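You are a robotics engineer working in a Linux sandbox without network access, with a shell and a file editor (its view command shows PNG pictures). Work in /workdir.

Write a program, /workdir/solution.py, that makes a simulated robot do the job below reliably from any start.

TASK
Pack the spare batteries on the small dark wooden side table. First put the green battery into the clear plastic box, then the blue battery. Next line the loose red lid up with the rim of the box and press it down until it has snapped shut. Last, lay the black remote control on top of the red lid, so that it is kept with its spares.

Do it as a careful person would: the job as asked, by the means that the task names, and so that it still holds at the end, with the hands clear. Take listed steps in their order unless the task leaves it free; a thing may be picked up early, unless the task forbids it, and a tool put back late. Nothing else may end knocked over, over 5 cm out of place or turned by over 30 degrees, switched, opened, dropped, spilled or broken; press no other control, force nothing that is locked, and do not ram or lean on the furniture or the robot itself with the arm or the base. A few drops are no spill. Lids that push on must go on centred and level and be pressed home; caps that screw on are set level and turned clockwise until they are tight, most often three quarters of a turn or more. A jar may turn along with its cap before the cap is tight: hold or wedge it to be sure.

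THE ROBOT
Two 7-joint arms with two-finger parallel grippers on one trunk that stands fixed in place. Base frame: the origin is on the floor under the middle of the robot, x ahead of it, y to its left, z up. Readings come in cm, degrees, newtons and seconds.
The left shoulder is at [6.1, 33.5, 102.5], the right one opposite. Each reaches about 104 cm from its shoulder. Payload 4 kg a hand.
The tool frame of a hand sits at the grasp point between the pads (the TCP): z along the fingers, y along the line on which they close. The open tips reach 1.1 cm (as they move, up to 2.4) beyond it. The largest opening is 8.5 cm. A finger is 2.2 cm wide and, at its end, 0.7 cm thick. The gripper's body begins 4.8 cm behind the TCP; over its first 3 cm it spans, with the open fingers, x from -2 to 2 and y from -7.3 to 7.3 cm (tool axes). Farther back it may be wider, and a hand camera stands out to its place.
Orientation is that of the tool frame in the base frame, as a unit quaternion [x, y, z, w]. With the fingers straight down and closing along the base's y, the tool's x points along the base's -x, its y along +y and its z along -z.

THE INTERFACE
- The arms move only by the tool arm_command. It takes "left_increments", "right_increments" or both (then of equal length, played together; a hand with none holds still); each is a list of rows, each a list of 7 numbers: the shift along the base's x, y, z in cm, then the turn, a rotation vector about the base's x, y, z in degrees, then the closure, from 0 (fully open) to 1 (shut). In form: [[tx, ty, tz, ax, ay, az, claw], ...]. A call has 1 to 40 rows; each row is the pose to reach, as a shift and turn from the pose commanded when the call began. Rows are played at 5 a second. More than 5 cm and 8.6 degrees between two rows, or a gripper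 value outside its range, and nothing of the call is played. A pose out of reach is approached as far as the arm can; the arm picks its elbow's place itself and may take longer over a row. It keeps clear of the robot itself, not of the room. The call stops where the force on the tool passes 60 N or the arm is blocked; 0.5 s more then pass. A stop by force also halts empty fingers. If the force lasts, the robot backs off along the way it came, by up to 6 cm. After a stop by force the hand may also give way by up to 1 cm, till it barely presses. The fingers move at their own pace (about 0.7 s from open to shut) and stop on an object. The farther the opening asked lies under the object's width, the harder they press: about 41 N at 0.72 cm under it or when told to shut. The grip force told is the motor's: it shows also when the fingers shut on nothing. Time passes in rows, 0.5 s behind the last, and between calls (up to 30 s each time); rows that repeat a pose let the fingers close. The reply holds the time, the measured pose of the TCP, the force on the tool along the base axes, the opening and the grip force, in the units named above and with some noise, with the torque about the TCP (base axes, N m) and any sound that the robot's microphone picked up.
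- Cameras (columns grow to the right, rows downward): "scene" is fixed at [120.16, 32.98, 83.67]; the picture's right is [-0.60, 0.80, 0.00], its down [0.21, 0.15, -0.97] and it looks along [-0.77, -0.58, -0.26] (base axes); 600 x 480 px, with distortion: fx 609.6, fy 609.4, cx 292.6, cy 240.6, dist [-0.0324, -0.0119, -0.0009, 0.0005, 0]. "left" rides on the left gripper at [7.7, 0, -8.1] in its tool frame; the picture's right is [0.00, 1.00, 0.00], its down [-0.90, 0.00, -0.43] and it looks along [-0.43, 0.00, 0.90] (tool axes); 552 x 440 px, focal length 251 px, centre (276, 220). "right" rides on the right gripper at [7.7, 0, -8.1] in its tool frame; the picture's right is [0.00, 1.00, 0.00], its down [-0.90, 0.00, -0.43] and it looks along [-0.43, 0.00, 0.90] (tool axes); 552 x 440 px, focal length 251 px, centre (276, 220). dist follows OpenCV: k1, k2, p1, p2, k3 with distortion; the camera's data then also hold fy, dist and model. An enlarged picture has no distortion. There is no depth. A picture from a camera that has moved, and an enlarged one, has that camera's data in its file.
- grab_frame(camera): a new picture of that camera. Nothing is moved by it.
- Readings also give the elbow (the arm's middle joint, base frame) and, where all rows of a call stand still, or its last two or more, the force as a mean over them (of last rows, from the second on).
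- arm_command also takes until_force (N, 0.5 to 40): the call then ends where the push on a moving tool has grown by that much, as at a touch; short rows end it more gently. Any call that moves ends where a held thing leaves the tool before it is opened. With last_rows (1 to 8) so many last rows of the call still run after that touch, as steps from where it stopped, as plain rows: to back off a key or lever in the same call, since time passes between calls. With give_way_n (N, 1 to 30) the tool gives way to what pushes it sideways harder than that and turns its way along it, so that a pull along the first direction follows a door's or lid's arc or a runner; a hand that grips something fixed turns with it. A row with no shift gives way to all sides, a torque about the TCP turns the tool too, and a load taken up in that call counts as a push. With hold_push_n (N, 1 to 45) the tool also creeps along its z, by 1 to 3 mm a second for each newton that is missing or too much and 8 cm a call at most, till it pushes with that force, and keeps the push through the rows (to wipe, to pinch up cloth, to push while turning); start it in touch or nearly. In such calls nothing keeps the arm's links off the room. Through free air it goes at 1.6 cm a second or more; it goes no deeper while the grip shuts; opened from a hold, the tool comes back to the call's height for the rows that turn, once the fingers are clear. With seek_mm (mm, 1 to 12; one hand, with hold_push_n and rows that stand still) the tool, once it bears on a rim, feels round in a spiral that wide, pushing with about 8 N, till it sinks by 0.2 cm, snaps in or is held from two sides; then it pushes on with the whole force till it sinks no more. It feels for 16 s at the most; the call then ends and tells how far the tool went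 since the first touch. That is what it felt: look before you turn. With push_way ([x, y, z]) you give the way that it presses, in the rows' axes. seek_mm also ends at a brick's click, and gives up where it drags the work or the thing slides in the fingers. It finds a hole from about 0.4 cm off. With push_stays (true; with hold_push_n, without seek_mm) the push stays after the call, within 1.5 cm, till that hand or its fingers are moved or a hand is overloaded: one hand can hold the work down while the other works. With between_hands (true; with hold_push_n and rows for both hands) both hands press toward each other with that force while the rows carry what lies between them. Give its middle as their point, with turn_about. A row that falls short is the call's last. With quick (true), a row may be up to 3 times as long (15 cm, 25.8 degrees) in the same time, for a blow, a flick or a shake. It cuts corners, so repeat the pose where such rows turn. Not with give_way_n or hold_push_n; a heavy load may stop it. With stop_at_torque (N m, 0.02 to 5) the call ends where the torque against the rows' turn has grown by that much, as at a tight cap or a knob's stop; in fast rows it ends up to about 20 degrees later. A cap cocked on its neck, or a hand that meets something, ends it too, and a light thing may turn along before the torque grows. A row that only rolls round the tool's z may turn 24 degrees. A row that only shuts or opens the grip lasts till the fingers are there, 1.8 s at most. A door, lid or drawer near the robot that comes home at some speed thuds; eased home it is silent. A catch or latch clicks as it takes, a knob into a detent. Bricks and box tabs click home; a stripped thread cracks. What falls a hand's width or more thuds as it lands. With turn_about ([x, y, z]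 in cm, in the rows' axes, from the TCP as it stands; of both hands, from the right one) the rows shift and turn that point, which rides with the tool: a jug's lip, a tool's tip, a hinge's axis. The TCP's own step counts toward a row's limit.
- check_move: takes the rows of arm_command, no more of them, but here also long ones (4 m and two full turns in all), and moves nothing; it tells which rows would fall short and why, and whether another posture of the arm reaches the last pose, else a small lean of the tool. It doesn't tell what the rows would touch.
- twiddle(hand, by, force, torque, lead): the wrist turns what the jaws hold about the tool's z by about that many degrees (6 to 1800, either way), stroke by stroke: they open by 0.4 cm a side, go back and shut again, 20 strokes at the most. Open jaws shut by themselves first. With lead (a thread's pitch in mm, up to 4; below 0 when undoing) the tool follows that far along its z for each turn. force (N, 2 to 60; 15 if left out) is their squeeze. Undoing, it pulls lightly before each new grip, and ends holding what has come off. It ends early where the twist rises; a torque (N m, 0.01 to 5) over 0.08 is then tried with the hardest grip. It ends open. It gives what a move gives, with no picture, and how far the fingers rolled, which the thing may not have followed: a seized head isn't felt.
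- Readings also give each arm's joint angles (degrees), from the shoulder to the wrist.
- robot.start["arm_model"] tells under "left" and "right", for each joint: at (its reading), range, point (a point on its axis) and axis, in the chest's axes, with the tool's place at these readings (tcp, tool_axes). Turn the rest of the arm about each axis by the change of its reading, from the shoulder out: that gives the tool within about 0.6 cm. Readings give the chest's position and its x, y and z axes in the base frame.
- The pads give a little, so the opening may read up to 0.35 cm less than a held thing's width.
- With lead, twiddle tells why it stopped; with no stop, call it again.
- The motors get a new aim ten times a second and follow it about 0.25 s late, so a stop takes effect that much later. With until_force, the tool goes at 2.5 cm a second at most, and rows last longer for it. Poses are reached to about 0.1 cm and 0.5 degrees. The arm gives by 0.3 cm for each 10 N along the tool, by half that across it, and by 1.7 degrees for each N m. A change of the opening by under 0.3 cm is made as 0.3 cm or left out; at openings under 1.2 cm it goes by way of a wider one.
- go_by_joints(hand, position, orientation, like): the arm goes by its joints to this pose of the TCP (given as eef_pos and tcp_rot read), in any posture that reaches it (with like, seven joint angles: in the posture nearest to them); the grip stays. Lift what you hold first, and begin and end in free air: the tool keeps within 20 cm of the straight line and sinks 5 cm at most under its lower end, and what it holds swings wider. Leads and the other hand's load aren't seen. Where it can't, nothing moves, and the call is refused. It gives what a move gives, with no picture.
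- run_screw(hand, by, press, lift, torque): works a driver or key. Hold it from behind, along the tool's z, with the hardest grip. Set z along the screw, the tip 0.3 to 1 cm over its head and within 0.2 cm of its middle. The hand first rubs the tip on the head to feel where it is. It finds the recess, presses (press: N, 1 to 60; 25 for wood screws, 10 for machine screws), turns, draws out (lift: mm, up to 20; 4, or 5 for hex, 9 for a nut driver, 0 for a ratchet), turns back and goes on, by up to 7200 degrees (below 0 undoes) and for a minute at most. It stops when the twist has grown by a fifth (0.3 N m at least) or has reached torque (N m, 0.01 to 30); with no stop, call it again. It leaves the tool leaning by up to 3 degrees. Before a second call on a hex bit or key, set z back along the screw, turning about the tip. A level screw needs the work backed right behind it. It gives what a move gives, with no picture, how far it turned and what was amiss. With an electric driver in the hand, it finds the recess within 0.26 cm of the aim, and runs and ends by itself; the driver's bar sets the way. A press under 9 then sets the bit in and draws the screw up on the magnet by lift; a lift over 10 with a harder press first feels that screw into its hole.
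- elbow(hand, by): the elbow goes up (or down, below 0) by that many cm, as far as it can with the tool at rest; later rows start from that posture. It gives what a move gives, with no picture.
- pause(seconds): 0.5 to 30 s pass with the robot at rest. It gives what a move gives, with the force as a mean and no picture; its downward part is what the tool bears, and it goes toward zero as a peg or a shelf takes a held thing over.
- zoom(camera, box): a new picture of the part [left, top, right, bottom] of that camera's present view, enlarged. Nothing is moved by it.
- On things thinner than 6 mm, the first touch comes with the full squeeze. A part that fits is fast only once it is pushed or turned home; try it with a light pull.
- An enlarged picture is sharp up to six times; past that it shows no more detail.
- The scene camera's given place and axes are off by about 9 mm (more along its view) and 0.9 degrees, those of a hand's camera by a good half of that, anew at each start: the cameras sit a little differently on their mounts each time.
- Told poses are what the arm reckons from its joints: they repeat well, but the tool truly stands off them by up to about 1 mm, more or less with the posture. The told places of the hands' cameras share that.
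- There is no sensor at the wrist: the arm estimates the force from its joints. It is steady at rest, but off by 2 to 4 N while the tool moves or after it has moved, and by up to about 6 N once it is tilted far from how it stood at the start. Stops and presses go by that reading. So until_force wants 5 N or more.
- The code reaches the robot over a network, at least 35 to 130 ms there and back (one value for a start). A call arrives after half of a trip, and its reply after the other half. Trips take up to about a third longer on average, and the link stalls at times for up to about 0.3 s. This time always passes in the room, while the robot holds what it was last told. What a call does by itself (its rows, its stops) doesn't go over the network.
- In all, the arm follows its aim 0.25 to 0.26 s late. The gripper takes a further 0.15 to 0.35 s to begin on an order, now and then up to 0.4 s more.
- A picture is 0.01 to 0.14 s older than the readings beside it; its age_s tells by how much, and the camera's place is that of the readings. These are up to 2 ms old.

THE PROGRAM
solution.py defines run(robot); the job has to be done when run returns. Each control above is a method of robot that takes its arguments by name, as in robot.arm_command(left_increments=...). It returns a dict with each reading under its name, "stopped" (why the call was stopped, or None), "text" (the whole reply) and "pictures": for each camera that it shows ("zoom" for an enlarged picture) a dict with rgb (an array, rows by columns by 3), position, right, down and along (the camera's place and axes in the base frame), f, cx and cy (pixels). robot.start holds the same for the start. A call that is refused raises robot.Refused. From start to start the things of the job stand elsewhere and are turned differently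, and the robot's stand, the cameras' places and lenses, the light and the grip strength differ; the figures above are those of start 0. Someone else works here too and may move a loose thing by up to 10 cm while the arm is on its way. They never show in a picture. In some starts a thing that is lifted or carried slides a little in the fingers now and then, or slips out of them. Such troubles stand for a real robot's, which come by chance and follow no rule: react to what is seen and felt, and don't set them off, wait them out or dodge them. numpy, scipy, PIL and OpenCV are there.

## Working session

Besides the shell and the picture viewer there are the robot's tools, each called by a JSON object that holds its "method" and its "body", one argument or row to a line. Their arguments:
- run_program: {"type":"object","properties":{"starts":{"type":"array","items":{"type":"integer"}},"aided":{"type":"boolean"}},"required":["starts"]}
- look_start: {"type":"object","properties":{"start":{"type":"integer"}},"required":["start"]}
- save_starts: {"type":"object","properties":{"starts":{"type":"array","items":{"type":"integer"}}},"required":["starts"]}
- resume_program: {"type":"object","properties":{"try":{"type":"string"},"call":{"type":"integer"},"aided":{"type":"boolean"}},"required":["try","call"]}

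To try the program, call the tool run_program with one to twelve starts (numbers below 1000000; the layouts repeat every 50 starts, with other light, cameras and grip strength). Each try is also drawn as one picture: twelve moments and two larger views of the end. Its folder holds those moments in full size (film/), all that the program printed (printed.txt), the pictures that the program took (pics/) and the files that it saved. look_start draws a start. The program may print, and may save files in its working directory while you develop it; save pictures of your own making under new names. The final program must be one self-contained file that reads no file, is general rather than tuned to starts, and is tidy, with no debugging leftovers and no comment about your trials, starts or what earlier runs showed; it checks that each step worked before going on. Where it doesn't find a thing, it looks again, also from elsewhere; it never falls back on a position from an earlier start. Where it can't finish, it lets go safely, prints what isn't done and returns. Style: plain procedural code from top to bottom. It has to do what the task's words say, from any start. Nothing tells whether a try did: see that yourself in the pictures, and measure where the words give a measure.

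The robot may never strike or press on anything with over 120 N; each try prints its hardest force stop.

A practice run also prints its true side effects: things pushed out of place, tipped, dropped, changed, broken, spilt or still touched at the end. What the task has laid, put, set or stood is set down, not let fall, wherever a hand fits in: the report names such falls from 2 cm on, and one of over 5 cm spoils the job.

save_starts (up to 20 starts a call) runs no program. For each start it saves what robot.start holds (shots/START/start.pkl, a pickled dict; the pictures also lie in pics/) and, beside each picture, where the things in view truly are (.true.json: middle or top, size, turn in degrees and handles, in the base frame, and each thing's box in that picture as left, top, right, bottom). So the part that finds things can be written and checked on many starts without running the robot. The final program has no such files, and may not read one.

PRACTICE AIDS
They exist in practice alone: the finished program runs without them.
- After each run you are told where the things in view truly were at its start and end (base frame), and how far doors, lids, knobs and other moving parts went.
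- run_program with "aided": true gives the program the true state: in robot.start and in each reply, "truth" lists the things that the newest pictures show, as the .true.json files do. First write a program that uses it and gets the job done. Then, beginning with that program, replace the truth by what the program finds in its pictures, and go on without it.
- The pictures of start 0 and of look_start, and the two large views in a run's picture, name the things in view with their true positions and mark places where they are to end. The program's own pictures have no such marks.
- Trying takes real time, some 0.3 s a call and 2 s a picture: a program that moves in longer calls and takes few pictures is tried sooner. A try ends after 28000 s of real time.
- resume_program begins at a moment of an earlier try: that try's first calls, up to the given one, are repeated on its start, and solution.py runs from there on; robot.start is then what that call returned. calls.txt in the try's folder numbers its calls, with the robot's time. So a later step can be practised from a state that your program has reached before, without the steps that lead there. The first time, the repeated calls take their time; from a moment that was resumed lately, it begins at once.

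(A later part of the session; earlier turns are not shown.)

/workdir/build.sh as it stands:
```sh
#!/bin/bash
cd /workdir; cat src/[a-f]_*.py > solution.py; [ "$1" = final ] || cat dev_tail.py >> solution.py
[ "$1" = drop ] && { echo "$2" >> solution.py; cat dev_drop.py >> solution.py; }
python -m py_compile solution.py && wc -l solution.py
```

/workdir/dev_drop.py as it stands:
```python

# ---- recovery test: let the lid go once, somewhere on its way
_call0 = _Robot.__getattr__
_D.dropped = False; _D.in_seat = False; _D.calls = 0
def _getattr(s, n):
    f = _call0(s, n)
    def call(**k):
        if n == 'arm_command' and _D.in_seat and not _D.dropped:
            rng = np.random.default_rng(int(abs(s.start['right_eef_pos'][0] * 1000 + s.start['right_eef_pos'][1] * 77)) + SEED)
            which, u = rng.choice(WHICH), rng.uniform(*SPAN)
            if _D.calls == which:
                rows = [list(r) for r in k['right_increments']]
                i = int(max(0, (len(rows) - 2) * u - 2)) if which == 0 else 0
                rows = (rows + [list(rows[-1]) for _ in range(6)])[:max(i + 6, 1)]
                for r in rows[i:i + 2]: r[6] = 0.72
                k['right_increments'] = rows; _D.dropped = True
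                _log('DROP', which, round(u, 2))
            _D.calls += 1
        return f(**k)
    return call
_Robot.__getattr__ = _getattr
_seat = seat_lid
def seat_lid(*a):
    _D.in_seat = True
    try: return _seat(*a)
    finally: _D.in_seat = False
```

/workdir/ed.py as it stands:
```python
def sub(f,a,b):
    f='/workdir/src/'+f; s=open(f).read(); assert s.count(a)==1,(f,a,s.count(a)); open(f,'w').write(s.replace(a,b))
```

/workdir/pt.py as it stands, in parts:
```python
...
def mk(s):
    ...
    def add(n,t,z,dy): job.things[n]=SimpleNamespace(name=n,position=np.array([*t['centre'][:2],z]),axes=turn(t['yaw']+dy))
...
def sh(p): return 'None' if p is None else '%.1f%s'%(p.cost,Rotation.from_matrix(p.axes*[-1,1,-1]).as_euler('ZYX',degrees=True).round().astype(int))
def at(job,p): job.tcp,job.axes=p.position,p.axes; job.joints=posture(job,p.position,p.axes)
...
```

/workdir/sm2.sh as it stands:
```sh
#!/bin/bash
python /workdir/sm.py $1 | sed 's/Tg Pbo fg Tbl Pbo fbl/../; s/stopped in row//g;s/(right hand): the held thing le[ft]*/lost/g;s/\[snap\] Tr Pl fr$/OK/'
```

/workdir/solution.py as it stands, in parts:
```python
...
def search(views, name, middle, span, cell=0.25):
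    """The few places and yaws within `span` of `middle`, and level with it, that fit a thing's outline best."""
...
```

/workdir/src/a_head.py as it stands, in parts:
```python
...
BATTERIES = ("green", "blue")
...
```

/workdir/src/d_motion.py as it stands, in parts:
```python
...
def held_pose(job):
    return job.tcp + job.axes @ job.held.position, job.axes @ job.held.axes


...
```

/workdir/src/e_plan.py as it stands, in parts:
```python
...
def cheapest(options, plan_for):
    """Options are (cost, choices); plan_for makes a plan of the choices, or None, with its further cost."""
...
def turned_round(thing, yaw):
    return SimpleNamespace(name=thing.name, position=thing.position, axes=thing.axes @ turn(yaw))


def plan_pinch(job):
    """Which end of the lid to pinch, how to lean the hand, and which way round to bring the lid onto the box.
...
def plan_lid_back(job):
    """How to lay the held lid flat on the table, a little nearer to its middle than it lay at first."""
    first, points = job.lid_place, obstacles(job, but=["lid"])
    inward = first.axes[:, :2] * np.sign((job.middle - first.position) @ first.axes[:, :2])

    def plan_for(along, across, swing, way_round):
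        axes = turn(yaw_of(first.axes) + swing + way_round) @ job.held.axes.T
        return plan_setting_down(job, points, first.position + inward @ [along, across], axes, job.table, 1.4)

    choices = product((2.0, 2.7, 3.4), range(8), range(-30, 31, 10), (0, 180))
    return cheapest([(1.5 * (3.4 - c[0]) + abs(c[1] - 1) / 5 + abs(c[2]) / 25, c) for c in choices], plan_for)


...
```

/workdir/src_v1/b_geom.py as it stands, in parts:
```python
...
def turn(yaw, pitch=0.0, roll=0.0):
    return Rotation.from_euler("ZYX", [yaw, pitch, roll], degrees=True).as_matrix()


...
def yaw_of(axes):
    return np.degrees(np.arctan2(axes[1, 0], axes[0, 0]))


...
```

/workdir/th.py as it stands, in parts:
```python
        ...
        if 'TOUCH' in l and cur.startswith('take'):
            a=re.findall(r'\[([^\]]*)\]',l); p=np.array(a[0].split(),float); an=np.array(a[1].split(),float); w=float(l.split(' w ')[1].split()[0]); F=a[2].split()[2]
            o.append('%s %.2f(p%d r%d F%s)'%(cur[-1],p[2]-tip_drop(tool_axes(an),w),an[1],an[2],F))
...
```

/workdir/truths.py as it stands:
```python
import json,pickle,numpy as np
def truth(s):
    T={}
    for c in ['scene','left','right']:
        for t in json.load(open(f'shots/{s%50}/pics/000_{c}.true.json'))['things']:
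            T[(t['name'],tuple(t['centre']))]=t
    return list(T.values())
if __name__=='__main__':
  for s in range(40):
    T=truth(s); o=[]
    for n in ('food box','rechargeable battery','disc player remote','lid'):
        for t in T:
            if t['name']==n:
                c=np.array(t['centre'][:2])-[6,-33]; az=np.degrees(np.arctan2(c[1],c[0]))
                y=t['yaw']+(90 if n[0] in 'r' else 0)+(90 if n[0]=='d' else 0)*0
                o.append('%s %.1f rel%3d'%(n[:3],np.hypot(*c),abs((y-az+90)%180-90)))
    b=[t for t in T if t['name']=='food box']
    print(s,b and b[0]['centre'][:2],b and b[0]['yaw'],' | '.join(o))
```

```bash
cd /workdir && ./sm2.sh 036 | cut -c1-260; tail -1 runs/036_start161/log.txt | cut -c1-500; grep -A8 'find blue' runs/036_start161/log.txt | grep locate | cut -c1-150; echo; awk '/> shut_box/{f=1} f' runs/036_start188/log.txt | cut -c1-170 | sed -n 20,100p
```

```text
153 178.9 .. fl pinch seat fl press [snap stops so far: 1] {142.9 heard: snap stops so far: 1  15 (ri} Tr Pl fr
155 210.4 .. fl pinch put_on_table fl pinch seat fl press [snap stops so far: 1] {171.2 heard: snap stops so far: 1  15 (ri} Tr Pl fr
161 187.3 .. fl pinch seat fl press OK
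168 189.4 .. fl pinch seat fl press [snap stops so far: 1] {149.3 heard: snap stops so far: 1  15 (ri} Tr Pl fr
170 168.7 .. fl pinch seat fl press [snap stops so far: 1] {133.6 heard: snap stops so far: 1  15 (ri} Tr Pl fr
177 179.9 .. fl pinch seat fl press OK
178 173.5 .. fl pinch seat fl press OK
179 185.4 .. fl pinch seat fl press [snap stops so far: 1] {148.9 heard: snap stops so far: 1  15 (ri} Tr Pl fr
180 218.8 .. fl pinch put_on_table fl pinch seat fl press [snap stops so far: 1] {180.9 heard: snap stops so far: 1  15 (ri} Tr Pl fr
182 192.7 .. fl pinch seat fl press [snap] Tr {158.6  6 lost} fr Tr Pl fr
186 171.1 .. fl pinch seat fl press OK
188 329.0 Tg fetch_nearerg SURVEY Tg put_on_table LEAVE fg .. fl ? pinch put_on_table fl ? pinch {204.3  5 lost} fl pinch put_on_table fl ? pinch seat fl press [snap stops so far: 1] {291.9 heard: snap stops so far: 1  15 (ri} Tr Pl fr
 187.3 end {'box': (array([ 65. , -21.5, 53.1]), -61.0, 0), 'remote': (array([ 65.1, -21.5, 55.6]), 119.0, 0), 'lid': (array([ 65. , -21.5 , 53.75]), -61.0, 0), 'bats': [(array([ 64.1, -24.1, 48.8]), 120.0, 45), (array([ 67. , -22.3, 48.8]), -64.0, 0)]}
  99.4   < locate blue [ 67.56 -22.18 48.94] yaw 115.4 tilt 0.0 m 0.96 ERR [-0.04 -0.08 0.14] -0.6 (tilt 0) (0.1s)
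  99.4   < locate box [ 65.67 -21.28 53.11] yaw 117.9 tilt 0.0 m 1.00 ERR [-0.03 -0.08 0.01] -0.1 (tilt 0) (0.1s)

 181.7   . 14 r [60.58 -9.01 52.53] [179.7 0.2 -0.1] F [1 0 1] w 1.19 j [ -2 64 3 35 -26]
 183.7   . 7 r [60.62 -8.98 51.7 ] [179.8 0.2 -0.1] F [0 1 2] w 1.19 j [ -2 63 3 34 -26]
 184.9   . 1 r [60.62 -8.97 51.65] [179.8 0.2 -0.1] F [-1 1 2] w 2.58 j [ -2 63 3 34 -26]
 186.7   . 6 r [60.62 -9.04 59.39] [179.8 0.3 -0.1] F [0 0 0] w 2.58 j [ -2 69 3 38 -26]
 186.7  > find lid
 188.9   . 8 r [ 54.72 -20.41 63.31] [139.6 19.8 -0.1] F [2 1 1] w 8.47 j [ 23 104 -13 8 -59]
 190.9   . 6 r [ 63.09 -10.48 63.29] [139.7 19.8 -0.2] F [-1 1 1] w 8.47 j [ 28 78 -14 30 -65]
 190.9   < locate lid [ 60.58 -17.44 49.74] yaw 89.6 tilt 0.7 m 1.00 ERR [-0.02 0.06 0.09] -0.4 (tilt 0) (0.2s)
 190.9   < locate None (0.2s)
 190.9  > pinch_lid
 190.9   < plan_pinch cost 11.97 [ 60.51 -25.34 51.98] [180. -24. 0.] open 2.6 (0.2s)
 194.5   . 11 r [ 60.53 -25.37 57.01] [179.6 -24.1 0.2] F [ 1 -1 0] w 2.58 j [ 0 37 -3 78 -6]
 194.5   < locate lid [ 60.63 -17.47 49.73] yaw 89.6 tilt 0.4 m 1.00 ERR [0.03 0.03 0.08] -0.4 (tilt 0) (0.1s)
 195.6   . 1 r [ 60.56 -25.38 57.04] [179.7 -23.7 -0. ] F [ 0 -1 0] w 2.58 j [ 0 38 -3 77 -6]
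 198.0   . 9 r [ 60.58 -25.39 52.68] [179.6 -24.2 0.2] F [1 0 1] w 2.58 j [ 0 30 -3 79 -6]
 200.3   . 7 r [ 60.6 -25.36 51.88] [179.6 -24.1 0.2] F [ 1 -1 1] w 2.58 j [ 0 28 -3 79 -6] TOUCH
 201.1   . 1 r [ 60.65 -25.35 51.86] [179.6 -24.1 0.1] F [ 0 -1 3] w 2.58 j [ 0 28 -3 80 -6]
 202.7   . 1 r [ 60.74 -25.38 51.92] [179.7 -23.9 -0. ] F [ 0 -1 5] w 1.19 j [ 0 29 -3 79 -6]
 204.3   . 5 r [ 60.59 -25.36 59.12] [179.6 -24.1 0.2] F [ 1 -1 -1] w 0.75 j [ 0 39 -2 79 -6] stopped in row 5 (right hand): the held thing left the tool; the commanded p
 204.3  > find lid
 207.2   . 11 r [ 54.79 -20.99 63.34] [139.7 20.2 0.1] F [0 1 1] w 8.53 j [ 25 105 -24 8 -48]
 209.2   . 6 r [ 63.12 -11.1 63.34] [139.7 19.7 0.1] F [1 0 0] w 8.53 j [ 33 78 -24 31 -57]
 209.2   < locate lid [ 60.26 -20. 49.23] yaw 88.6 tilt 4.0 m 1.00 ERR [ 0.06 -0.1 0.08] -0.4 (tilt 4) (0.2s)
 209.2   < locate box [ 82.17 -17.79 53.1 ] yaw 94.0 tilt 0.0 m 0.89 ERR [ 0.07 -0.09 -0. ] -0.0 (tilt 0) (0.2s)
 209.2  > pinch_lid
 209.2   < plan_pinch cost 3.31 [ 60.45 -12.26 51.77] [179. 0. -4.] open 2.6 (0.2s)
 212.2   . 9 r [ 60.48 -12.69 56.74] [178.6 0.4 -4.1] F [-1 0 0] w 2.58 j [ 2 74 -12 31 -10]
 212.2   < locate lid [ 60.2 -19.98 49.2 ] yaw 88.5 tilt 3.8 m 1.00 ERR [ 0. -0.08 0.05] -0.5 (tilt 4) (0.2s)
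 213.3   . 1 r [ 60.37 -12.45 56.76] [178.6 -0.2 -3.9] F [-1 1 0] w 2.58 j [ 3 74 -12 32 -11]
 215.7   . 9 r [ 60.39 -12.25 52.48] [178.6 -0.2 -3.9] F [0 0 1] w 2.58 j [ 2 70 -12 30 -10]
 217.7   . 7 r [ 60.48 -12.28 51.61] [178.6 -0. -3.8] F [-2 0 4] w 2.58 j [ 2 69 -12 30 -10]
 218.5   . 1 r [ 60.49 -12.28 51.6 ] [178.5 -0. -3.8] F [-1 0 6] w 2.58 j [ 3 69 -12 30 -11]
 219.9   . 1 r [ 60.6 -12.28 51.66] [178.5 0.2 -4.1] F [-1 0 7] w 1.19 j [ 2 69 -12 30 -10]
 221.7   . 6 r [ 60.41 -12.31 59.05] [178.5 0.1 -4.2] F [2 0 0] w 1.19 j [ 3 75 -12 33 -11]
 221.7  > put_on_table
 224.1   . 9 r [60.65 -8.99 59.36] [179.4 0. 0. ] F [0 0 0] w 1.19 j [ 7 69 -10 39 -17]
 224.9   . 1 r [60.54 -8.94 59.45] [179.9 0.2 0.3] F [0 1 0] w 1.19 j [ 7 69 -10 39 -17]
 228.3   . 14 r [60.66 -8.98 52.6 ] [179.9 -0.1 -0.1] F [1 0 0] w 1.19 j [ 6 64 -11 36 -17]
 230.3   . 7 r [60.63 -8.98 51.71] [179.9 -0.1 -0.1] F [0 0 1] w 1.19 j [ 6 63 -11 35 -17]
 231.7   . 1 r [60.65 -8.96 51.63] [179.9 -0. -0.1] F [0 1 1] w 2.58 j [ 6 63 -11 35 -17]
 233.5   . 6 r [60.6 -9.06 59.45] [179.9 -0. -0.1] F [1 1 0] w 2.58 j [ 6 69 -10 39 -17]
 233.5  > find lid
 235.7   . 8 r [ 54.78 -20.37 63.37] [139.7 19.8 -0.2] F [0 0 0] w 8.53 j [ 25 104 -26 9 -46]
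 237.7   . 6 r [ 63.2 -10.55 63.25] [139.7 19.8 0.2] F [1 0 1] w 8.53 j [ 35 77 -26 32 -56]
 237.7   < locate lid [ 60.52 -17.47 49.76] yaw 89.5 tilt 0.1 m 1.00 ERR [0.02 0.03 0.11] -0.5 (tilt 0) (0.2s)
 237.7   < locate None (0.2s)
 237.7  > pinch_lid
 237.7   < plan_pinch cost 11.92 [ 60.43 -25.37 52.01] [179. -24. 0.] open 2.6 (0.2s)
 241.2   . 11 r [ 60.38 -25.4 57.06] [179.3 -24.1 -0.1] F [0 0 0] w 2.65 j [ 9 38 -12 78 -2]
 241.2   < locate lid [ 60.58 -17.46 49.75] yaw 89.5 tilt 0.8 m 1.00 ERR [0.08 0.04 0.1 ] -0.5 (tilt 0) (0.2s)
 242.3   . 1 r [ 60.52 -25.31 56.95] [179.9 -24. 0. ] F [0 0 0] w 2.65 j [ 9 38 -12 78 -2]
 244.7   . 9 r [ 60.41 -25.39 52.69] [179.3 -24.1 0. ] F [1 0 0] w 2.65 j [ 9 32 -12 78 -3]
 246.7   . 7 r [ 60.49 -25.39 51.85] [179.4 -24.1 -0.1] F [ 0 -1 4] w 2.65 j [ 9 30 -12 79 -3]
 247.5   . 1 r [ 60.55 -25.38 51.83] [179.4 -24. -0.1] F [ 0 -1 6] w 2.65 j [ 9 30 -12 79 -3]
 248.9   . 1 r [ 60.64 -25.38 51.93] [179.5 -23.5 -0.2] F [ 0 -1 8] w 1.19 j [ 9 30 -12 78 -3]
 250.7   . 5 r [ 60.48 -25.38 58.91] [179.4 -23.7 0.1] F [2 0 0] w 1.19 j [ 9 41 -12 78 -2]
 250.7  > seat_lid
 256.3   . 25 r [80.14 -9.75 61.39] [-42.4 -29.3 -0.2] F [ 1 -1 0] w 1.19 j [13 17 17 62 99]
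 258.9   . 10 r [83.81 -9.74 59.6 ] [ 4. -31.1 -0.2] F [0 1 0] w 1.19 j [ -1 46 26 21 143]
 260.6   . 4 r [80.12 -9.93 59.9 ] [ 4. -30.7 -0.3] F [1 0 1] w 1.19 j [ 4 58 26 14 137]
 261.5   . 2 r [80.2 -9.81 58.51] [ 4.5 -30.7 -0.4] F [0 0 1] w 1.19 j [ 3 57 27 14 137]
 262.3   . 1 r [80.1 -9.9 58.56] [ 4.2 -30.6 0.1] F [0 1 0] w 1.19 j [ 3 57 27 13 138]
 264.1   . 6 r [80.25 -9.85 57.32] [ 4.4 -30.6 -0. ] F [1 2 2] w 1.19 j [ 3 56 27 13 138]
 265.7   . 5 r [80.97 -9.83 57.18] [ 4.5 -30.6 -0.3] F [0 2 0] w 1.19 j [ 2 53 27 15 138]
 267.7   . 7 r [81.75 -9.76 56.65] [ 4.3 -25.3 -0.1] F [-1 0 1] w 1.19 j [ -7 42 26 28 147]
 268.9   . 1 r [81.78 -9.76 56.71] [ 4.3 -25.3 -0.1] F [-1 0 1] w 1.8 j [ -7 42 26 28 147]
 269.9   . 2 r [81.73 -9.76 59.34] [ 4.3 -25.3 -0.1] F [0 0 0] w 1.8 j [ -7 44 27 29 147]
 269.9  > find lid
 274.2   . 18 r [ 76.69 -15.76 64.38] [-135.1 1.3 0.3] F [0 1 1] w 8.47 j [-2 20 1 72 31]
 277.9   . 15 r [ 75.93 -19.39 68.12] [124.4 20.1 -0.1] F [1 0 0] w 8.47 j [ 31 46 -13 55 -71]
 280.2   . 8 r [ 82.11 -10.83 68.04] [164.4 19.9 0.3] F [0 0 1] w 8.47 j [ 20 32 -8 52 -36]
 280.2   < locate lid [ 82.5 -17.58 53.96] yaw 94.4 tilt 0.2 m 1.00 ERR [0. 0.02 0.01] -0.6 (tilt 0) (0.2s)
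 280.2  > press_lid
 282.5   . 7 r [ 81.88 -17.59 59.14] [164.2 15. -5.2] F [1 1 1] w 0.0 j [ 12 34 -12 44 -24]
 282.5   < locate lid [ 82.54 -17.62 53.94] yaw 94.4 tilt 0.8 m 1.00 ERR [ 0.04 -0.02 -0.01] -0.6 (tilt 0) (0.2s)
 283.6   . 1 r [ 81.88 -17.69 59.29] [164.3 15.2 -4.8] F [0 1 0] w 0.0 j [ 12 35 -12 44 -24]
 285.2   . 5 r [ 81.94 -17.64 56.82] [164.7 15. -5.1] F [-1 1 0] w 0.0 j [ 12 31 -12 44 -24]
 287.8   . 9 r [ 82.02 -17.61 56.11] [164.7 15. -5.1] F [-2 0 2] w 0.0 j [ 12 30 -12 44 -24] TOUCH
 291.9   . 15 r [ 81.99 -17.61 55.97] [164.6 16.2 -5.8] F [-2 1 5] w 0.0 j [ 11 34 -12 40 -23] heard: snap stops so far: 1 stopped in row 15 (right hand): the arm was blo
 292.7   . 1 r [ 82.03 -17.58 56.49] [164.6 16.3 -5.8] F [0 1 1] w 0.0 j [ 11 34 -12 40 -23] stops so far: 1
 295.0   . 9 r [ 82.14 -17.52 55.98] [164.6 16.3 -5.8] F [0 0 2] w 0.0 j [ 11 33 -12 41 -24] stops so far: 1 TOUCH
```

```bash
cd /workdir && cat > q.py <<'E'
import glob,re,numpy as np
from truths import truth
num=lambda s:np.array([float(x) for x in s.split()])
tot={True:0,False:0}; lost={True:0,False:0}
for f in sorted(glob.glob('runs/0[23]*/log.txt')):
    run=f.split('/')[1]; s=int(run.split('start')[1])
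    if s%50>=40 or 'dev_drop' in open(f.replace('log.txt','solution.py')).read(): continue
    T=truth(s); mid=np.mean([t['centre'][:2] for t in T if t['name'] in('lid','food box','rechargeable battery','disc player remote')],axis=0)
    L=open(f).read().split('\n'); lid=None
    for i,l in enumerate(L):
        m=re.search(r'locate lid \[([^\]]*)\]',l)
        if m: lid=num(m[1])
        m=re.search(r'plan_pinch cost (\S+) \[([^\]]*)\]',l)
        if m and lid is not None and lid[2]<51:
            p=num(m[2]); outer=np.linalg.norm(p[:2]-mid)>np.linalg.norm(lid[:2]-mid); tot[outer]+=1
            for j in range(i+1,len(L)):
                if 'find lid' in L[j] or 'plan_pinch' in L[j]: break
                if 'held thing le' in L[j]:
                    lost[outer]+=1; at=re.search(r'\[([^\]]*)\]',L[j])[1]
                    nx=next((re.search(r'locate lid (\[[^\]]*\] yaw \S+ tilt \S+)',x)[1] for x in L[j:] if 'locate lid' in x),'NOT FOUND')
                    print(run,'outer' if outer else 'inner','lid',lid.round(0),'lost at',num(at).round(0),'->',nx); break
print(tot,lost)
E
python q.py
```

```text
020_start18 outer lid [ 64. -15.  50.] lost at [ 60. -15.  52.] -> [ 64.78 -15.23  49.64] yaw 86.6 tilt 1.0
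021_start18 outer lid [ 64. -15.  50.] lost at [ 60. -15.  56.] -> [ 63.02 -15.18 49.63] yaw 90.2 tilt 0.1
021_start18 outer lid [ 63. -15.  50.] lost at [ 59. -15.  57.] -> [ 61.65 -15.08 49.7 ] yaw 90.4 tilt 0.4
021_start18 outer lid [ 62. -15.  50.] lost at [ 74. -24.  59.] -> [ 80.54 -22.81 54.69] yaw 101.4 tilt 11.6
024_start10 outer lid [ 54. -25.  49.] lost at [ 54. -33.  51.] -> [ 54.53 -26.18 49.09] yaw 89.3 tilt 4.2
024_start10 outer lid [ 55. -26.  49.] lost at [ 54. -34.  51.] -> [ 54.73 -28.55 48.91] yaw 85.8 tilt 5.3
024_start18 inner lid [ 64. -15.  49.] lost at [64. -7. 59.] -> [ 64. -13.32 49.51] yaw 95.2 tilt 0.1
025_start12 outer lid [ 50. -18.  50.] lost at [ 49. -26.  57.] -> [ 49.3 -18.1 49.75] yaw 91.9 tilt 0.6
025_start15 outer lid [ 58. -15.  50.] lost at [ 58. -23.  56.] -> [ 58.24 -14.69 49.68] yaw 89.7 tilt 0.5
025_start15 outer lid [ 58. -15.  50.] lost at [ 58. -23.  58.] -> [ 58.32 -15.07 49.74] yaw 91.1 tilt 0.5
025_start16 outer lid [ 51. -15.  50.] lost at [ 71. -13.  66.] -> NOT FOUND
025_start17 inner lid [ 54. -20.  49.] lost at [ 67. -26.  59.] -> NOT FOUND
026_start23 outer lid [ 54. -23.  50.] lost at [ 54. -31.  52.] -> [ 54.75 -22.59 49.77] yaw 89.7 tilt 0.4
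027_start28 inner lid [ 49. -20.  50.] lost at [ 66. -14.  57.] -> [ 69.28 -21.23 54.15] yaw 114.4 tilt 4.6
027_start56 outer lid [ 54. -20.  50.] lost at [ 53. -28.  54.] -> [ 53.82 -20.29 49.8 ] yaw 90.2 tilt 0.2
028_start55 inner lid [ 60. -20.  49.] lost at [ 59. -12.  53.] -> [ 59.25 -19.91 49.2 ] yaw 87.1 tilt 3.9
028_start59 outer lid [ 54. -19.  50.] lost at [ 54. -26.  57.] -> [ 54.11 -19.75 49.09] yaw 86.6 tilt 5.0
030_start55 inner lid [ 60. -19.  49.] lost at [ 82. -30.  60.] -> NOT FOUND
031_start55 outer lid [ 65. -16.  50.] lost at [ 65. -24.  57.] -> [ 65.12 -15.95 49.69] yaw 88.6 tilt 1.0
032_start104 outer lid [ 53. -15.  50.] lost at [ 52. -23.  52.] -> [ 52.56 -14.54 49.8 ] yaw 92.0 tilt 0.5
032_start109 outer lid [ 55. -19.  50.] lost at [ 54. -25.  61.] -> [ 54.73 -16.89 49.86] yaw 93.0 tilt 0.4
032_start112 outer lid [ 50. -15.  50.] lost at [ 50. -23.  52.] -> [ 50.51 -14.32 49.76] yaw 91.6 tilt 0.3
032_start112 outer lid [ 51. -14.  50.] lost at [ 50. -22.  52.] -> [ 50.28 -14.36 49.75] yaw 94.6 tilt 0.4
036_start188 outer lid [ 61. -17.  50.] lost at [ 61. -25.  59.] -> [ 60.26 -20. 49.23] yaw 88.6 tilt 4.0
{True: 111, False: 84} {True: 19, False: 5}
```

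```bash
cd /workdir && cat > q.py <<'E'
from ed import sub
sub('e_plan.py','''    """How to lay the held lid flat on the table, a little nearer to its middle than it lay at first."""''','''    """How to lay the held lid flat on the table: farther in than it lay at first, and handy for the next pinch."""''')
sub('e_plan.py','''    choices = product((2.0, 2.7, 3.4), range(8), range(-30, 31, 10), (0, 180))
    return cheapest([(1.5 * (3.4 - c[0]) + abs(c[1] - 1) / 5 + abs(c[2]) / 25, c) for c in choices], plan_for)
''','''    def plan_swung(swing):
        choices = product((2.0, 2.7, 3.4), range(8), [swing], (0, 180))
        plan = cheapest([(1.5 * (3.4 - c[0]) + abs(c[1] - 1) / 5, c) for c in choices], plan_for)
        if plan:
            laid = SimpleNamespace(name="lid", position=plan.position + plan.axes @ job.held.position,
                                   axes=plan.axes @ job.held.axes)
            pinch = plan_pinch(SimpleNamespace(**{**vars(job), "things": {**job.things, "lid": laid}}))
            plan.cost += pinch.cost if pinch else 30.0
        return plan

    return cheapest([(abs(swing) / 10, [swing]) for swing in range(-30, 31, 10)], plan_swung)
''')
E
python q.py; cat > q.py <<'E'
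from pt import *
for s in (5,30,38,10,17,24):
    job=mk(s); lid=job.things['lid']; job.lid_place=turned_round(lid,0)
    for n in BATTERIES: job.things[n].position=job.things['box'].position-[0,0,4.4]
    inner=np.sign(lid.axes[1,0]); lid.axes=lid.axes@turn(0,-4*inner); lid.position[2]=49.2
    p=plan_pinch(job); at(job,p); job.held=p.held; t=time.time(); q=plan_lid_back(job); dt=time.time()-t; at(job,q)
    lid.position,lid.axes=held_pose(job); job.held=None; r=plan_pinch(job)
    print(s,sh(p),p.to_box,'->',sh(q),lid.position,round(yaw_of(lid.axes)),'then',sh(r),r.position,'%.1fs'%dt)
E
python q.py; cat > dev_left.py <<'E'

_pg = plan_grip; _forced = set()
def plan_grip(job, name):
    if job.hand == 'right' and name not in _forced:
        _forced.add(name); return None
    return _pg(job, name)
E
./build.sh; awk 'length>120' src/*.py
```

```text
5 3.1[180   0  -4] False -> 2.6[180   0   0] [ 64.5 -16.1  49.7] -90 then 1.7[180   8   0] [ 65.25 -24.    51.83] 0.9s
30 3.1[180   0  -4] False -> 1.1[180   0   0] [ 60.5 -22.2  49.7] -90 then 1.0[180   0   0] [ 60.5 -30.1  51.7] 0.3s
38 3.1[180   0  -4] False -> 6.3[170   0   0] [ 60.5 -16.9  49.7] -100 then 5.1[170  20   0] [62.07 -9.16 51.93] 1.6s
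10 3.2[-180   -4   -4] False -> 1.0[180  -4   0] [ 55.5 -21.7  49.7] -90 then 1.0[180  -4   0] [ 54.57 -29.6   51.77] 0.3s
17 3.2[180   0  -4] False -> 1.4[180   0   0] [ 57.5 -17.1  49.7] -90 then 1.0[180   0   0] [ 57.5 -25.   51.7] 0.4s
24 3.2[-180   -4   -4] False -> 2.4[180  -4   0] [ 52.  -11.6  49.7] -90 then 2.3[180   4   0] [ 52.93 -19.5   51.77] 0.8s
1292 solution.py
```

```bash
cd /workdir && ./build.sh && cat dev_left.py >> solution.py && python -m py_compile solution.py && echo ok
```

```text
1292 solution.py
ok
```

{"method": "run_program", "body": {
  "starts": [238,214,226,236,212,230],
  "aided": true
}}

```text
start 238: the program ran to its end; ended at 379 s after 222 calls; force stops 0; side effects: none; picture: runs/037_start238/film.png
truly, at the start (base frame, cm): rechargeable battery middle [86.2, 5.4, 47.7], turned -25.0 degrees; food box middle [82.0, -17.7, 50.0], turned 94.0 degrees; rechargeable battery middle [71.0, -8.2, 47.7], turned -90.0 degrees; disc player remote middle [62.0, 3.1, 47.9], turned -12.0 degrees; lid middle [59.5, -20.3, 48.3], turned -90.0 degrees; disc player remote eject button middle [62.3, 9.8, 49.0], slid to -0.0 (shut 0.0, open 0.2); disc player remote play button middle [61.8, 7.4, 49.0], slid to -0.0 (shut 0.0, open 0.2); disc player remote stop button middle [63.9, 7.0, 49.0], slid to -0.0 (shut 0.0, open 0.2); coaster middle [82.0, -3.2, 47.2], turned -90.0 degrees
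truly, at the end (base frame, cm): rechargeable battery middle [82.8, -16.0, 48.1], turned -84.0 degrees; food box middle [82.8, -17.6, 50.0], turned 94.0 degrees; rechargeable battery middle [83.8, -21.2, 48.1], turned -94.0 degrees; disc player remote middle [82.6, -17.2, 54.7], turned -2.0 degrees; lid middle [82.8, -17.6, 52.9], turned -86.0 degrees; disc player remote eject button middle [81.7, -10.5, 55.8], slid to -0.0 (shut 0.0, open 0.2); disc player remote play button middle [81.6, -12.9, 55.8], slid to -0.0 (shut 0.0, open 0.2); disc player remote stop button middle [83.8, -13.0, 55.8], slid to -0.0 (shut 0.0, open 0.2); coaster middle [82.0, -3.2, 47.2], turned -90.0 degrees
truly, parts that move: disc player remote eject button slides from 0 (shut) to 2 (open) mm: -0 at the start, -0 to -0 on the way, -0 at the end; disc player remote play button slides from 0 (shut) to 2 (open) mm: -0 at the start, -0 to -0 on the way, -0 at the end; disc player remote stop button slides from 0 (shut) to 2 (open) mm: -0 at the start, -0 to -0 on the way, -0 at the end
Done: both batteries are in the shut box and the remote lies on its lid.

start 214: the program ran to its end; ended at 369 s after 213 calls; force stops 0; side effects: none; picture: runs/037_start214/film.png
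truly, at the start (base frame, cm): rechargeable battery middle [69.5, 6.4, 47.7], turned 0.0 degrees; food box middle [74.5, -20.7, 50.0], turned 116.0 degrees; rechargeable battery middle [58.4, -0.4, 47.7], turned 130.0 degrees; disc player remote middle [58.0, 5.4, 47.9], turned -90.0 degrees; lid middle [54.5, -12.6, 48.8], turned -90.0 degrees; disc player remote play button middle [62.2, 6.5, 49.0], slid to -0.0 (shut 0.0, open 0.2); disc player remote eject button middle [64.6, 6.5, 49.0], slid to -0.0 (shut 0.0, open 0.2); disc player remote stop button middle [62.2, 4.3, 49.0], slid to -0.0 (shut 0.0, open 0.2); grey cushion middle [22.1, -48.0, 52.3]; coaster middle [77.0, 4.4, 47.2], turned -90.0 degrees
truly, at the end (base frame, cm): rechargeable battery middle [74.2, -17.3, 48.1], turned 115.0 degrees; food box middle [75.4, -20.2, 50.0], turned 116.0 degrees; rechargeable battery middle [77.0, -23.1, 48.1], turned 115.0 degrees; disc player remote middle [75.0, -20.3, 54.7], turned -155.0 degrees; lid middle [75.4, -20.2, 52.9], turned -64.0 degrees; disc player remote play button middle [77.7, -23.6, 55.8], slid to -0.0 (shut 0.0, open 0.2); disc player remote stop button middle [75.7, -24.6, 55.8], slid to -0.0 (shut 0.0, open 0.2); disc player remote eject button middle [78.7, -25.8, 55.8], slid to -0.0 (shut 0.0, open 0.2); coaster middle [77.0, 4.4, 47.2], turned -90.0 degrees
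truly, parts that move: disc player remote play button slides from 0 (shut) to 2 (open) mm: -0 at the start, -0 to -0 on the way, -0 at the end; disc player remote eject button slides from 0 (shut) to 2 (open) mm: -0 at the start, -0 to -0 on the way, -0 at the end; disc player remote stop button slides from 0 (shut) to 2 (open) mm: -0 at the start, -0 to -0 on the way, -0 at the end
Done: both batteries are in the shut box and the remote lies on its lid.

start 226: the program ran to its end; ended at 361 s after 204 calls; force stops 0; side effects: none; picture: runs/037_start226/film.png
truly, at the start (base frame, cm): rechargeable battery middle [61.1, 4.0, 47.7], turned 0.0 degrees; food box middle [64.7, -11.3, 50.0], turned 169.0 degrees; rechargeable battery middle [57.6, -3.0, 47.7], turned -90.0 degrees; disc player remote middle [49.6, 3.0, 47.9], turned -90.0 degrees; lid middle [46.1, -15.0, 48.8], turned -90.0 degrees; disc player remote play button middle [53.8, 4.1, 49.0], slid to -0.0 (shut 0.0, open 0.2); disc player remote eject button middle [56.2, 4.1, 49.0], slid to -0.0 (shut 0.0, open 0.2); disc player remote stop button middle [53.8, 1.9, 49.0], slid to -0.0 (shut 0.0, open 0.2); coaster middle [68.6, 2.0, 47.2], turned -90.0 degrees
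truly, at the end (base frame, cm): rechargeable battery middle [68.4, -11.5, 48.1], turned -10.0 degrees; food box middle [64.8, -11.0, 50.0], turned 168.0 degrees; rechargeable battery middle [62.2, -12.0, 48.1], turned -101.0 degrees; disc player remote middle [64.8, -10.8, 54.7], turned -101.0 degrees; lid middle [64.8, -11.0, 52.9], turned 169.0 degrees; disc player remote play button middle [69.1, -10.5, 55.8], slid to -0.0 (shut 0.0, open 0.2); disc player remote eject button middle [71.4, -11.0, 55.8], slid to -0.0 (shut 0.0, open 0.2); disc player remote stop button middle [68.7, -12.7, 55.8], slid to -0.0 (shut 0.0, open 0.2); coaster middle [68.6, 2.0, 47.2], turned -90.0 degrees
truly, parts that move: disc player remote play button slides from 0 (shut) to 2 (open) mm: -0 at the start, -0 to -0 on the way, -0 at the end; disc player remote eject button slides from 0 (shut) to 2 (open) mm: -0 at the start, -0 to -0 on the way, -0 at the end; disc player remote stop button slides from 0 (shut) to 2 (open) mm: -0 at the start, -0 to -0 on the way, -0 at the end
Done: both batteries are in the shut box and the remote lies on its lid.

start 236: the program ran to its end; ended at 370 s after 204 calls; force stops 0; side effects: none; picture: runs/037_start236/film.png
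truly, at the start (base frame, cm): rechargeable battery middle [71.2, 7.6, 47.7], turned -85.0 degrees; food box middle [76.1, -21.6, 50.0], turned -91.0 degrees; rechargeable battery middle [68.8, 3.4, 47.7], turned -99.0 degrees; disc player remote middle [54.8, 0.3, 47.9], turned 103.0 degrees; lid middle [58.0, -15.0, 48.8], turned -90.0 degrees; disc player remote stop button middle [50.5, 0.4, 49.0], slid to -0.0 (shut 0.0, open 0.2); disc player remote play button middle [51.0, -1.8, 49.0], slid to -0.0 (shut 0.0, open 0.2); disc player remote eject button middle [48.6, -2.3, 49.0], slid to -0.0 (shut 0.0, open 0.2); coaster middle [80.5, 2.0, 47.2], turned -90.0 degrees; grey cushion middle [22.1, -48.0, 52.3]
truly, at the end (base frame, cm): rechargeable battery middle [76.5, -18.6, 48.1], turned -88.0 degrees; food box middle [76.5, -22.0, 50.0], turned -91.0 degrees; rechargeable battery middle [76.5, -25.2, 48.1], turned -88.0 degrees; disc player remote middle [76.6, -21.9, 54.7], turned 179.0 degrees; lid middle [76.5, -22.0, 52.9], turned -90.0 degrees; disc player remote stop button middle [75.4, -26.1, 55.8], slid to -0.0 (shut 0.0, open 0.2); disc player remote play button middle [77.6, -26.1, 55.8], slid to -0.0 (shut 0.0, open 0.2); disc player remote eject button middle [77.6, -28.5, 55.8], slid to -0.0 (shut 0.0, open 0.2); coaster middle [80.5, 2.0, 47.2], turned -90.0 degrees
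truly, parts that move: disc player remote stop button slides from 0 (shut) to 2 (open) mm: -0 at the start, -0 to -0 on the way, -0 at the end; disc player remote play button slides from 0 (shut) to 2 (open) mm: -0 at the start, -0 to -0 on the way, -0 at the end; disc player remote eject button slides from 0 (shut) to 2 (open) mm: -0 at the start, -0 to -0 on the way, -0 at the end
Done: both batteries are in the shut box and the remote lies on its lid.

start 212: the program ran to its end; ended at 357 s after 204 calls; force stops 0; side effects: none; picture: runs/037_start212/film.png
truly, at the start (base frame, cm): rechargeable battery middle [64.5, 0.8, 47.7], turned 0.0 degrees; food box middle [69.7, -21.8, 50.0], turned 26.0 degrees; rechargeable battery middle [55.7, -6.0, 47.7], turned 106.0 degrees; disc player remote middle [52.1, 4.6, 47.9], turned -109.0 degrees; lid middle [49.5, -18.2, 48.8], turned -90.0 degrees; disc player remote play button middle [56.4, 4.2, 49.0], slid to -0.0 (shut 0.0, open 0.2); disc player remote eject button middle [58.7, 3.4, 49.0], slid to -0.0 (shut 0.0, open 0.2); disc player remote stop button middle [55.7, 2.2, 49.0], slid to -0.0 (shut 0.0, open 0.2); coaster middle [72.0, -1.2, 47.2], turned -90.0 degrees
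truly, at the end (base frame, cm): rechargeable battery middle [72.3, -20.4, 48.1], turned 27.0 degrees; food box middle [69.3, -21.5, 50.0], turned 27.0 degrees; rechargeable battery middle [66.6, -23.1, 48.1], turned 28.0 degrees; disc player remote middle [69.3, -21.4, 54.7], turned -63.0 degrees; lid middle [69.3, -21.5, 52.9], turned -153.0 degrees; disc player remote play button middle [72.5, -18.6, 55.8], slid to -0.0 (shut 0.0, open 0.2); disc player remote stop button middle [73.5, -20.5, 55.8], slid to -0.0 (shut 0.0, open 0.2); disc player remote eject button middle [74.7, -17.5, 55.8], slid to -0.0 (shut 0.0, open 0.2); coaster middle [72.0, -1.2, 47.2], turned -90.0 degrees
truly, parts that move: disc player remote play button slides from 0 (shut) to 2 (open) mm: -0 at the start, -0 to -0 on the way, -0 at the end; disc player remote eject button slides from 0 (shut) to 2 (open) mm: -0 at the start, -0 to -0 on the way, -0 at the end; disc player remote stop button slides from 0 (shut) to 2 (open) mm: -0 at the start, -0 to -0 on the way, -0 at the end
Done: both batteries are in the shut box and the remote lies on its lid.

start 230: the program ran to its end; ended at 405 s after 225 calls; force stops 0; side effects: none; picture: runs/037_start230/film.png
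truly, at the start (base frame, cm): rechargeable battery middle [77.1, 1.7, 47.7], turned -134.0 degrees; food box middle [76.9, -23.4, 50.0], turned -3.0 degrees; rechargeable battery middle [71.0, -13.5, 47.7], turned -90.0 degrees; disc player remote middle [58.4, -1.8, 47.9], turned -28.0 degrees; lid middle [59.5, -25.6, 48.3], turned -90.0 degrees; disc player remote eject button middle [60.6, 4.5, 49.0], slid to -0.0 (shut 0.0, open 0.2); disc player remote play button middle [59.4, 2.4, 49.0], slid to -0.0 (shut 0.0, open 0.2); disc player remote stop button middle [61.4, 1.4, 49.0], slid to -0.0 (shut 0.0, open 0.2)
truly, at the end (base frame, cm): rechargeable battery middle [80.1, -23.2, 48.1], turned 176.0 degrees; food box middle [76.8, -23.0, 50.0], turned -3.0 degrees; rechargeable battery middle [73.8, -23.1, 48.1], turned 177.0 degrees; disc player remote middle [76.8, -23.0, 54.7], turned -92.0 degrees; lid middle [76.8, -23.0, 52.9], turned 177.0 degrees; disc player remote play button middle [81.1, -22.1, 55.8], slid to -0.0 (shut 0.0, open 0.2); disc player remote stop button middle [81.0, -24.3, 55.8], slid to -0.0 (shut 0.0, open 0.2); disc player remote eject button middle [83.5, -22.1, 55.8], slid to -0.0 (shut 0.0, open 0.2); coaster middle [82.0, -8.5, 47.2], turned -90.0 degrees
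truly, parts that move: disc player remote eject button slides from 0 (shut) to 2 (open) mm: -0 at the start, -0 to -0 on the way, -0 at the end; disc player remote play button slides from 0 (shut) to 2 (open) mm: -0 at the start, -0 to -0 on the way, -0 at the end; disc player remote stop button slides from 0 (shut) to 2 (open) mm: -0 at the start, -0 to -0 on the way, -0 at the end
Done: both batteries are in the shut box and the remote lies on its lid.
```

```bash
cd /workdir && ./sm2.sh 037 | cut -c1-330; grep -h 'stopped in row' runs/037_*/log.txt | grep -v 'heard: snap' | cut -c1-200; ./build.sh final; cp solution.py final_v2.py; awk 'length>120' solution.py; python -m pyflakes solution.py 2>&1 | head; grep -n 'pickle\|open(\|_log\|truth\|_forced\|print(' solution.py; python - <<'E'
import ast,re
s=open('/workdir/solution.py').read(); t=ast.parse(s)
names=[n.name for n in t.body if isinstance(n,(ast.FunctionDef,ast.ClassDef))]
for n in t.body:
    if isinstance(n,ast.Assign): names+=[x.id for g in n.targets for x in ast.walk(g) if isinstance(x,ast.Name)]
print('unused:',[n for n in names if len(re.findall(r'\b'+n+r'\b',s))<2])
E
diff final_v1.py solution.py | grep -c '^[<>]'; sed -n '/^def put_on_table/,/^def lies_in_box/p;/^def run/,$p' solution.py
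```

```text
212 357.3 Tg fetch_nearerg SURVEY Tg put_on_table LEAVE fg Tg Pbo fg Tbl fetch_nearerbl SURVEY Tbl put_on_table LEAVE fbl Tbl Pbo fbl fl pinch seat fl press [snap] Tr fetch_nearerr SURVEY Tr put_on_table LEAVE fr Tr Pl fr
214 368.7 Tg fetch_nearerg SURVEY Tg put_on_table LEAVE fg Tg Pbo fg Tbl fetch_nearerbl SURVEY Tbl put_on_table LEAVE fbl Tbl Pbo fbl fl pinch seat fl NUDGE fl press [snap] Tr fetch_nearerr SURVEY Tr put_on_table LEAVE fr Tr Pl fr
226 360.9 Tg fetch_nearerg SURVEY Tg put_on_table LEAVE fg Tg Pbo fg Tbl fetch_nearerbl SURVEY Tbl put_on_table LEAVE fbl Tbl Pbo fbl fl pinch seat fl press [snap] Tr fetch_nearerr SURVEY Tr put_on_table LEAVE fr Tr Pl fr
230 405.0 Tg fetch_nearerg SURVEY Tg put_on_table LEAVE fg Tg Pbo fg Tbl fetch_nearerbl SURVEY Tbl put_on_table LEAVE fbl Tbl Pbo fbl fl pinch put_on_table fl pinch seat fl press [snap stops so far: 1] {304.3 heard: snap stops so far: 1  15 (ri} Tr fetch_nearerr SURVEY Tr put_on_table LEAVE fr Tr Pl fr
236 369.6 Tg fetch_nearerg SURVEY Tg put_on_table LEAVE fg Tg Pbo fg Tbl fetch_nearerbl SURVEY Tbl put_on_table LEAVE fbl Tbl Pbo fbl fl pinch seat fl press [snap] Tr fetch_nearerr SURVEY Tr put_on_table LEAVE fr Tr Pl fr
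238 379.2 Tg fetch_nearerg SURVEY Tg put_on_table LEAVE fg Tg Pbo fg Tbl fetch_nearerbl SURVEY Tbl put_on_table LEAVE fbl Tbl Pbo fbl fl ? pinch put_on_table fl ? pinch seat fl press [snap stops so far: 1] {282.7 heard: snap stops so far: 1  15 (ri} Tr fetch_nearerr SURVEY Tr put_on_table LEAVE fr Tr Pl fr
1226 solution.py
python3.13: No module named pyflakes
1223:            print(f"Stopped: {reason}. Not done: {'; '.join(title for title, _ in steps[done:])}.")
1226:    print("Done: both batteries are in the shut box and the remote lies on its lid.")
unused: ['run']
237
def put_on_table(job, planner):
    plan = planner(job)
    if plan is None:
        raise Unfinished(f"I can't lay the {TITLES[job.held.name]} down on the table")
    travel(job, plan.hover, plan.axes)
    if holds(job):
        descend(job, plan, 1.0, 0.0)
    let_go(job, 1.4)


def fetch_nearer(job, name):
    """Have the left hand move a thing to the middle of the table."""
    rise(job)
    park(job)
    helper = begin(job.robot, "left", job.reply)
    helper.things, helper.table, helper.middle = deepcopy(job.things), job.table, job.middle
    try:
        bring_in(helper)
        if take(helper, name):
            put_on_table(helper, plan_nearer)
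    finally:
        leave_safely(helper)
        park(helper)
    job.things[name].position[:2] = helper.things[name].position[:2]


def take_or_fetch(job, name):
    """Pick a thing up, or have it brought nearer if it lies too far. True if it is in the hand."""
    try:
        return take(job, name)
    except OutOfReach:
        fetch_nearer(job, name)
        return False


def lies_in_box(job, name):
def run(robot):
    job = begin(robot, "right", robot.start)
    steps = [("find the things", first_look),
             ("put the green battery into the box", lambda job: pack_battery(job, "green")),
             ("put the blue battery into the box", lambda job: pack_battery(job, "blue")),
             ("put the lid on the box and press it shut", shut_box),
             ("lay the remote on the lid", lay_remote)]
    for done, (_, step) in enumerate(steps):
        try:
            step(job)
        except (Unfinished, robot.Refused) as reason:
            print(f"Stopped: {reason}. Not done: {'; '.join(title for title, _ in steps[done:])}.")
            leave_safely(job)
            return
    print("Done: both batteries are in the shut box and the remote lies on its lid.")
```

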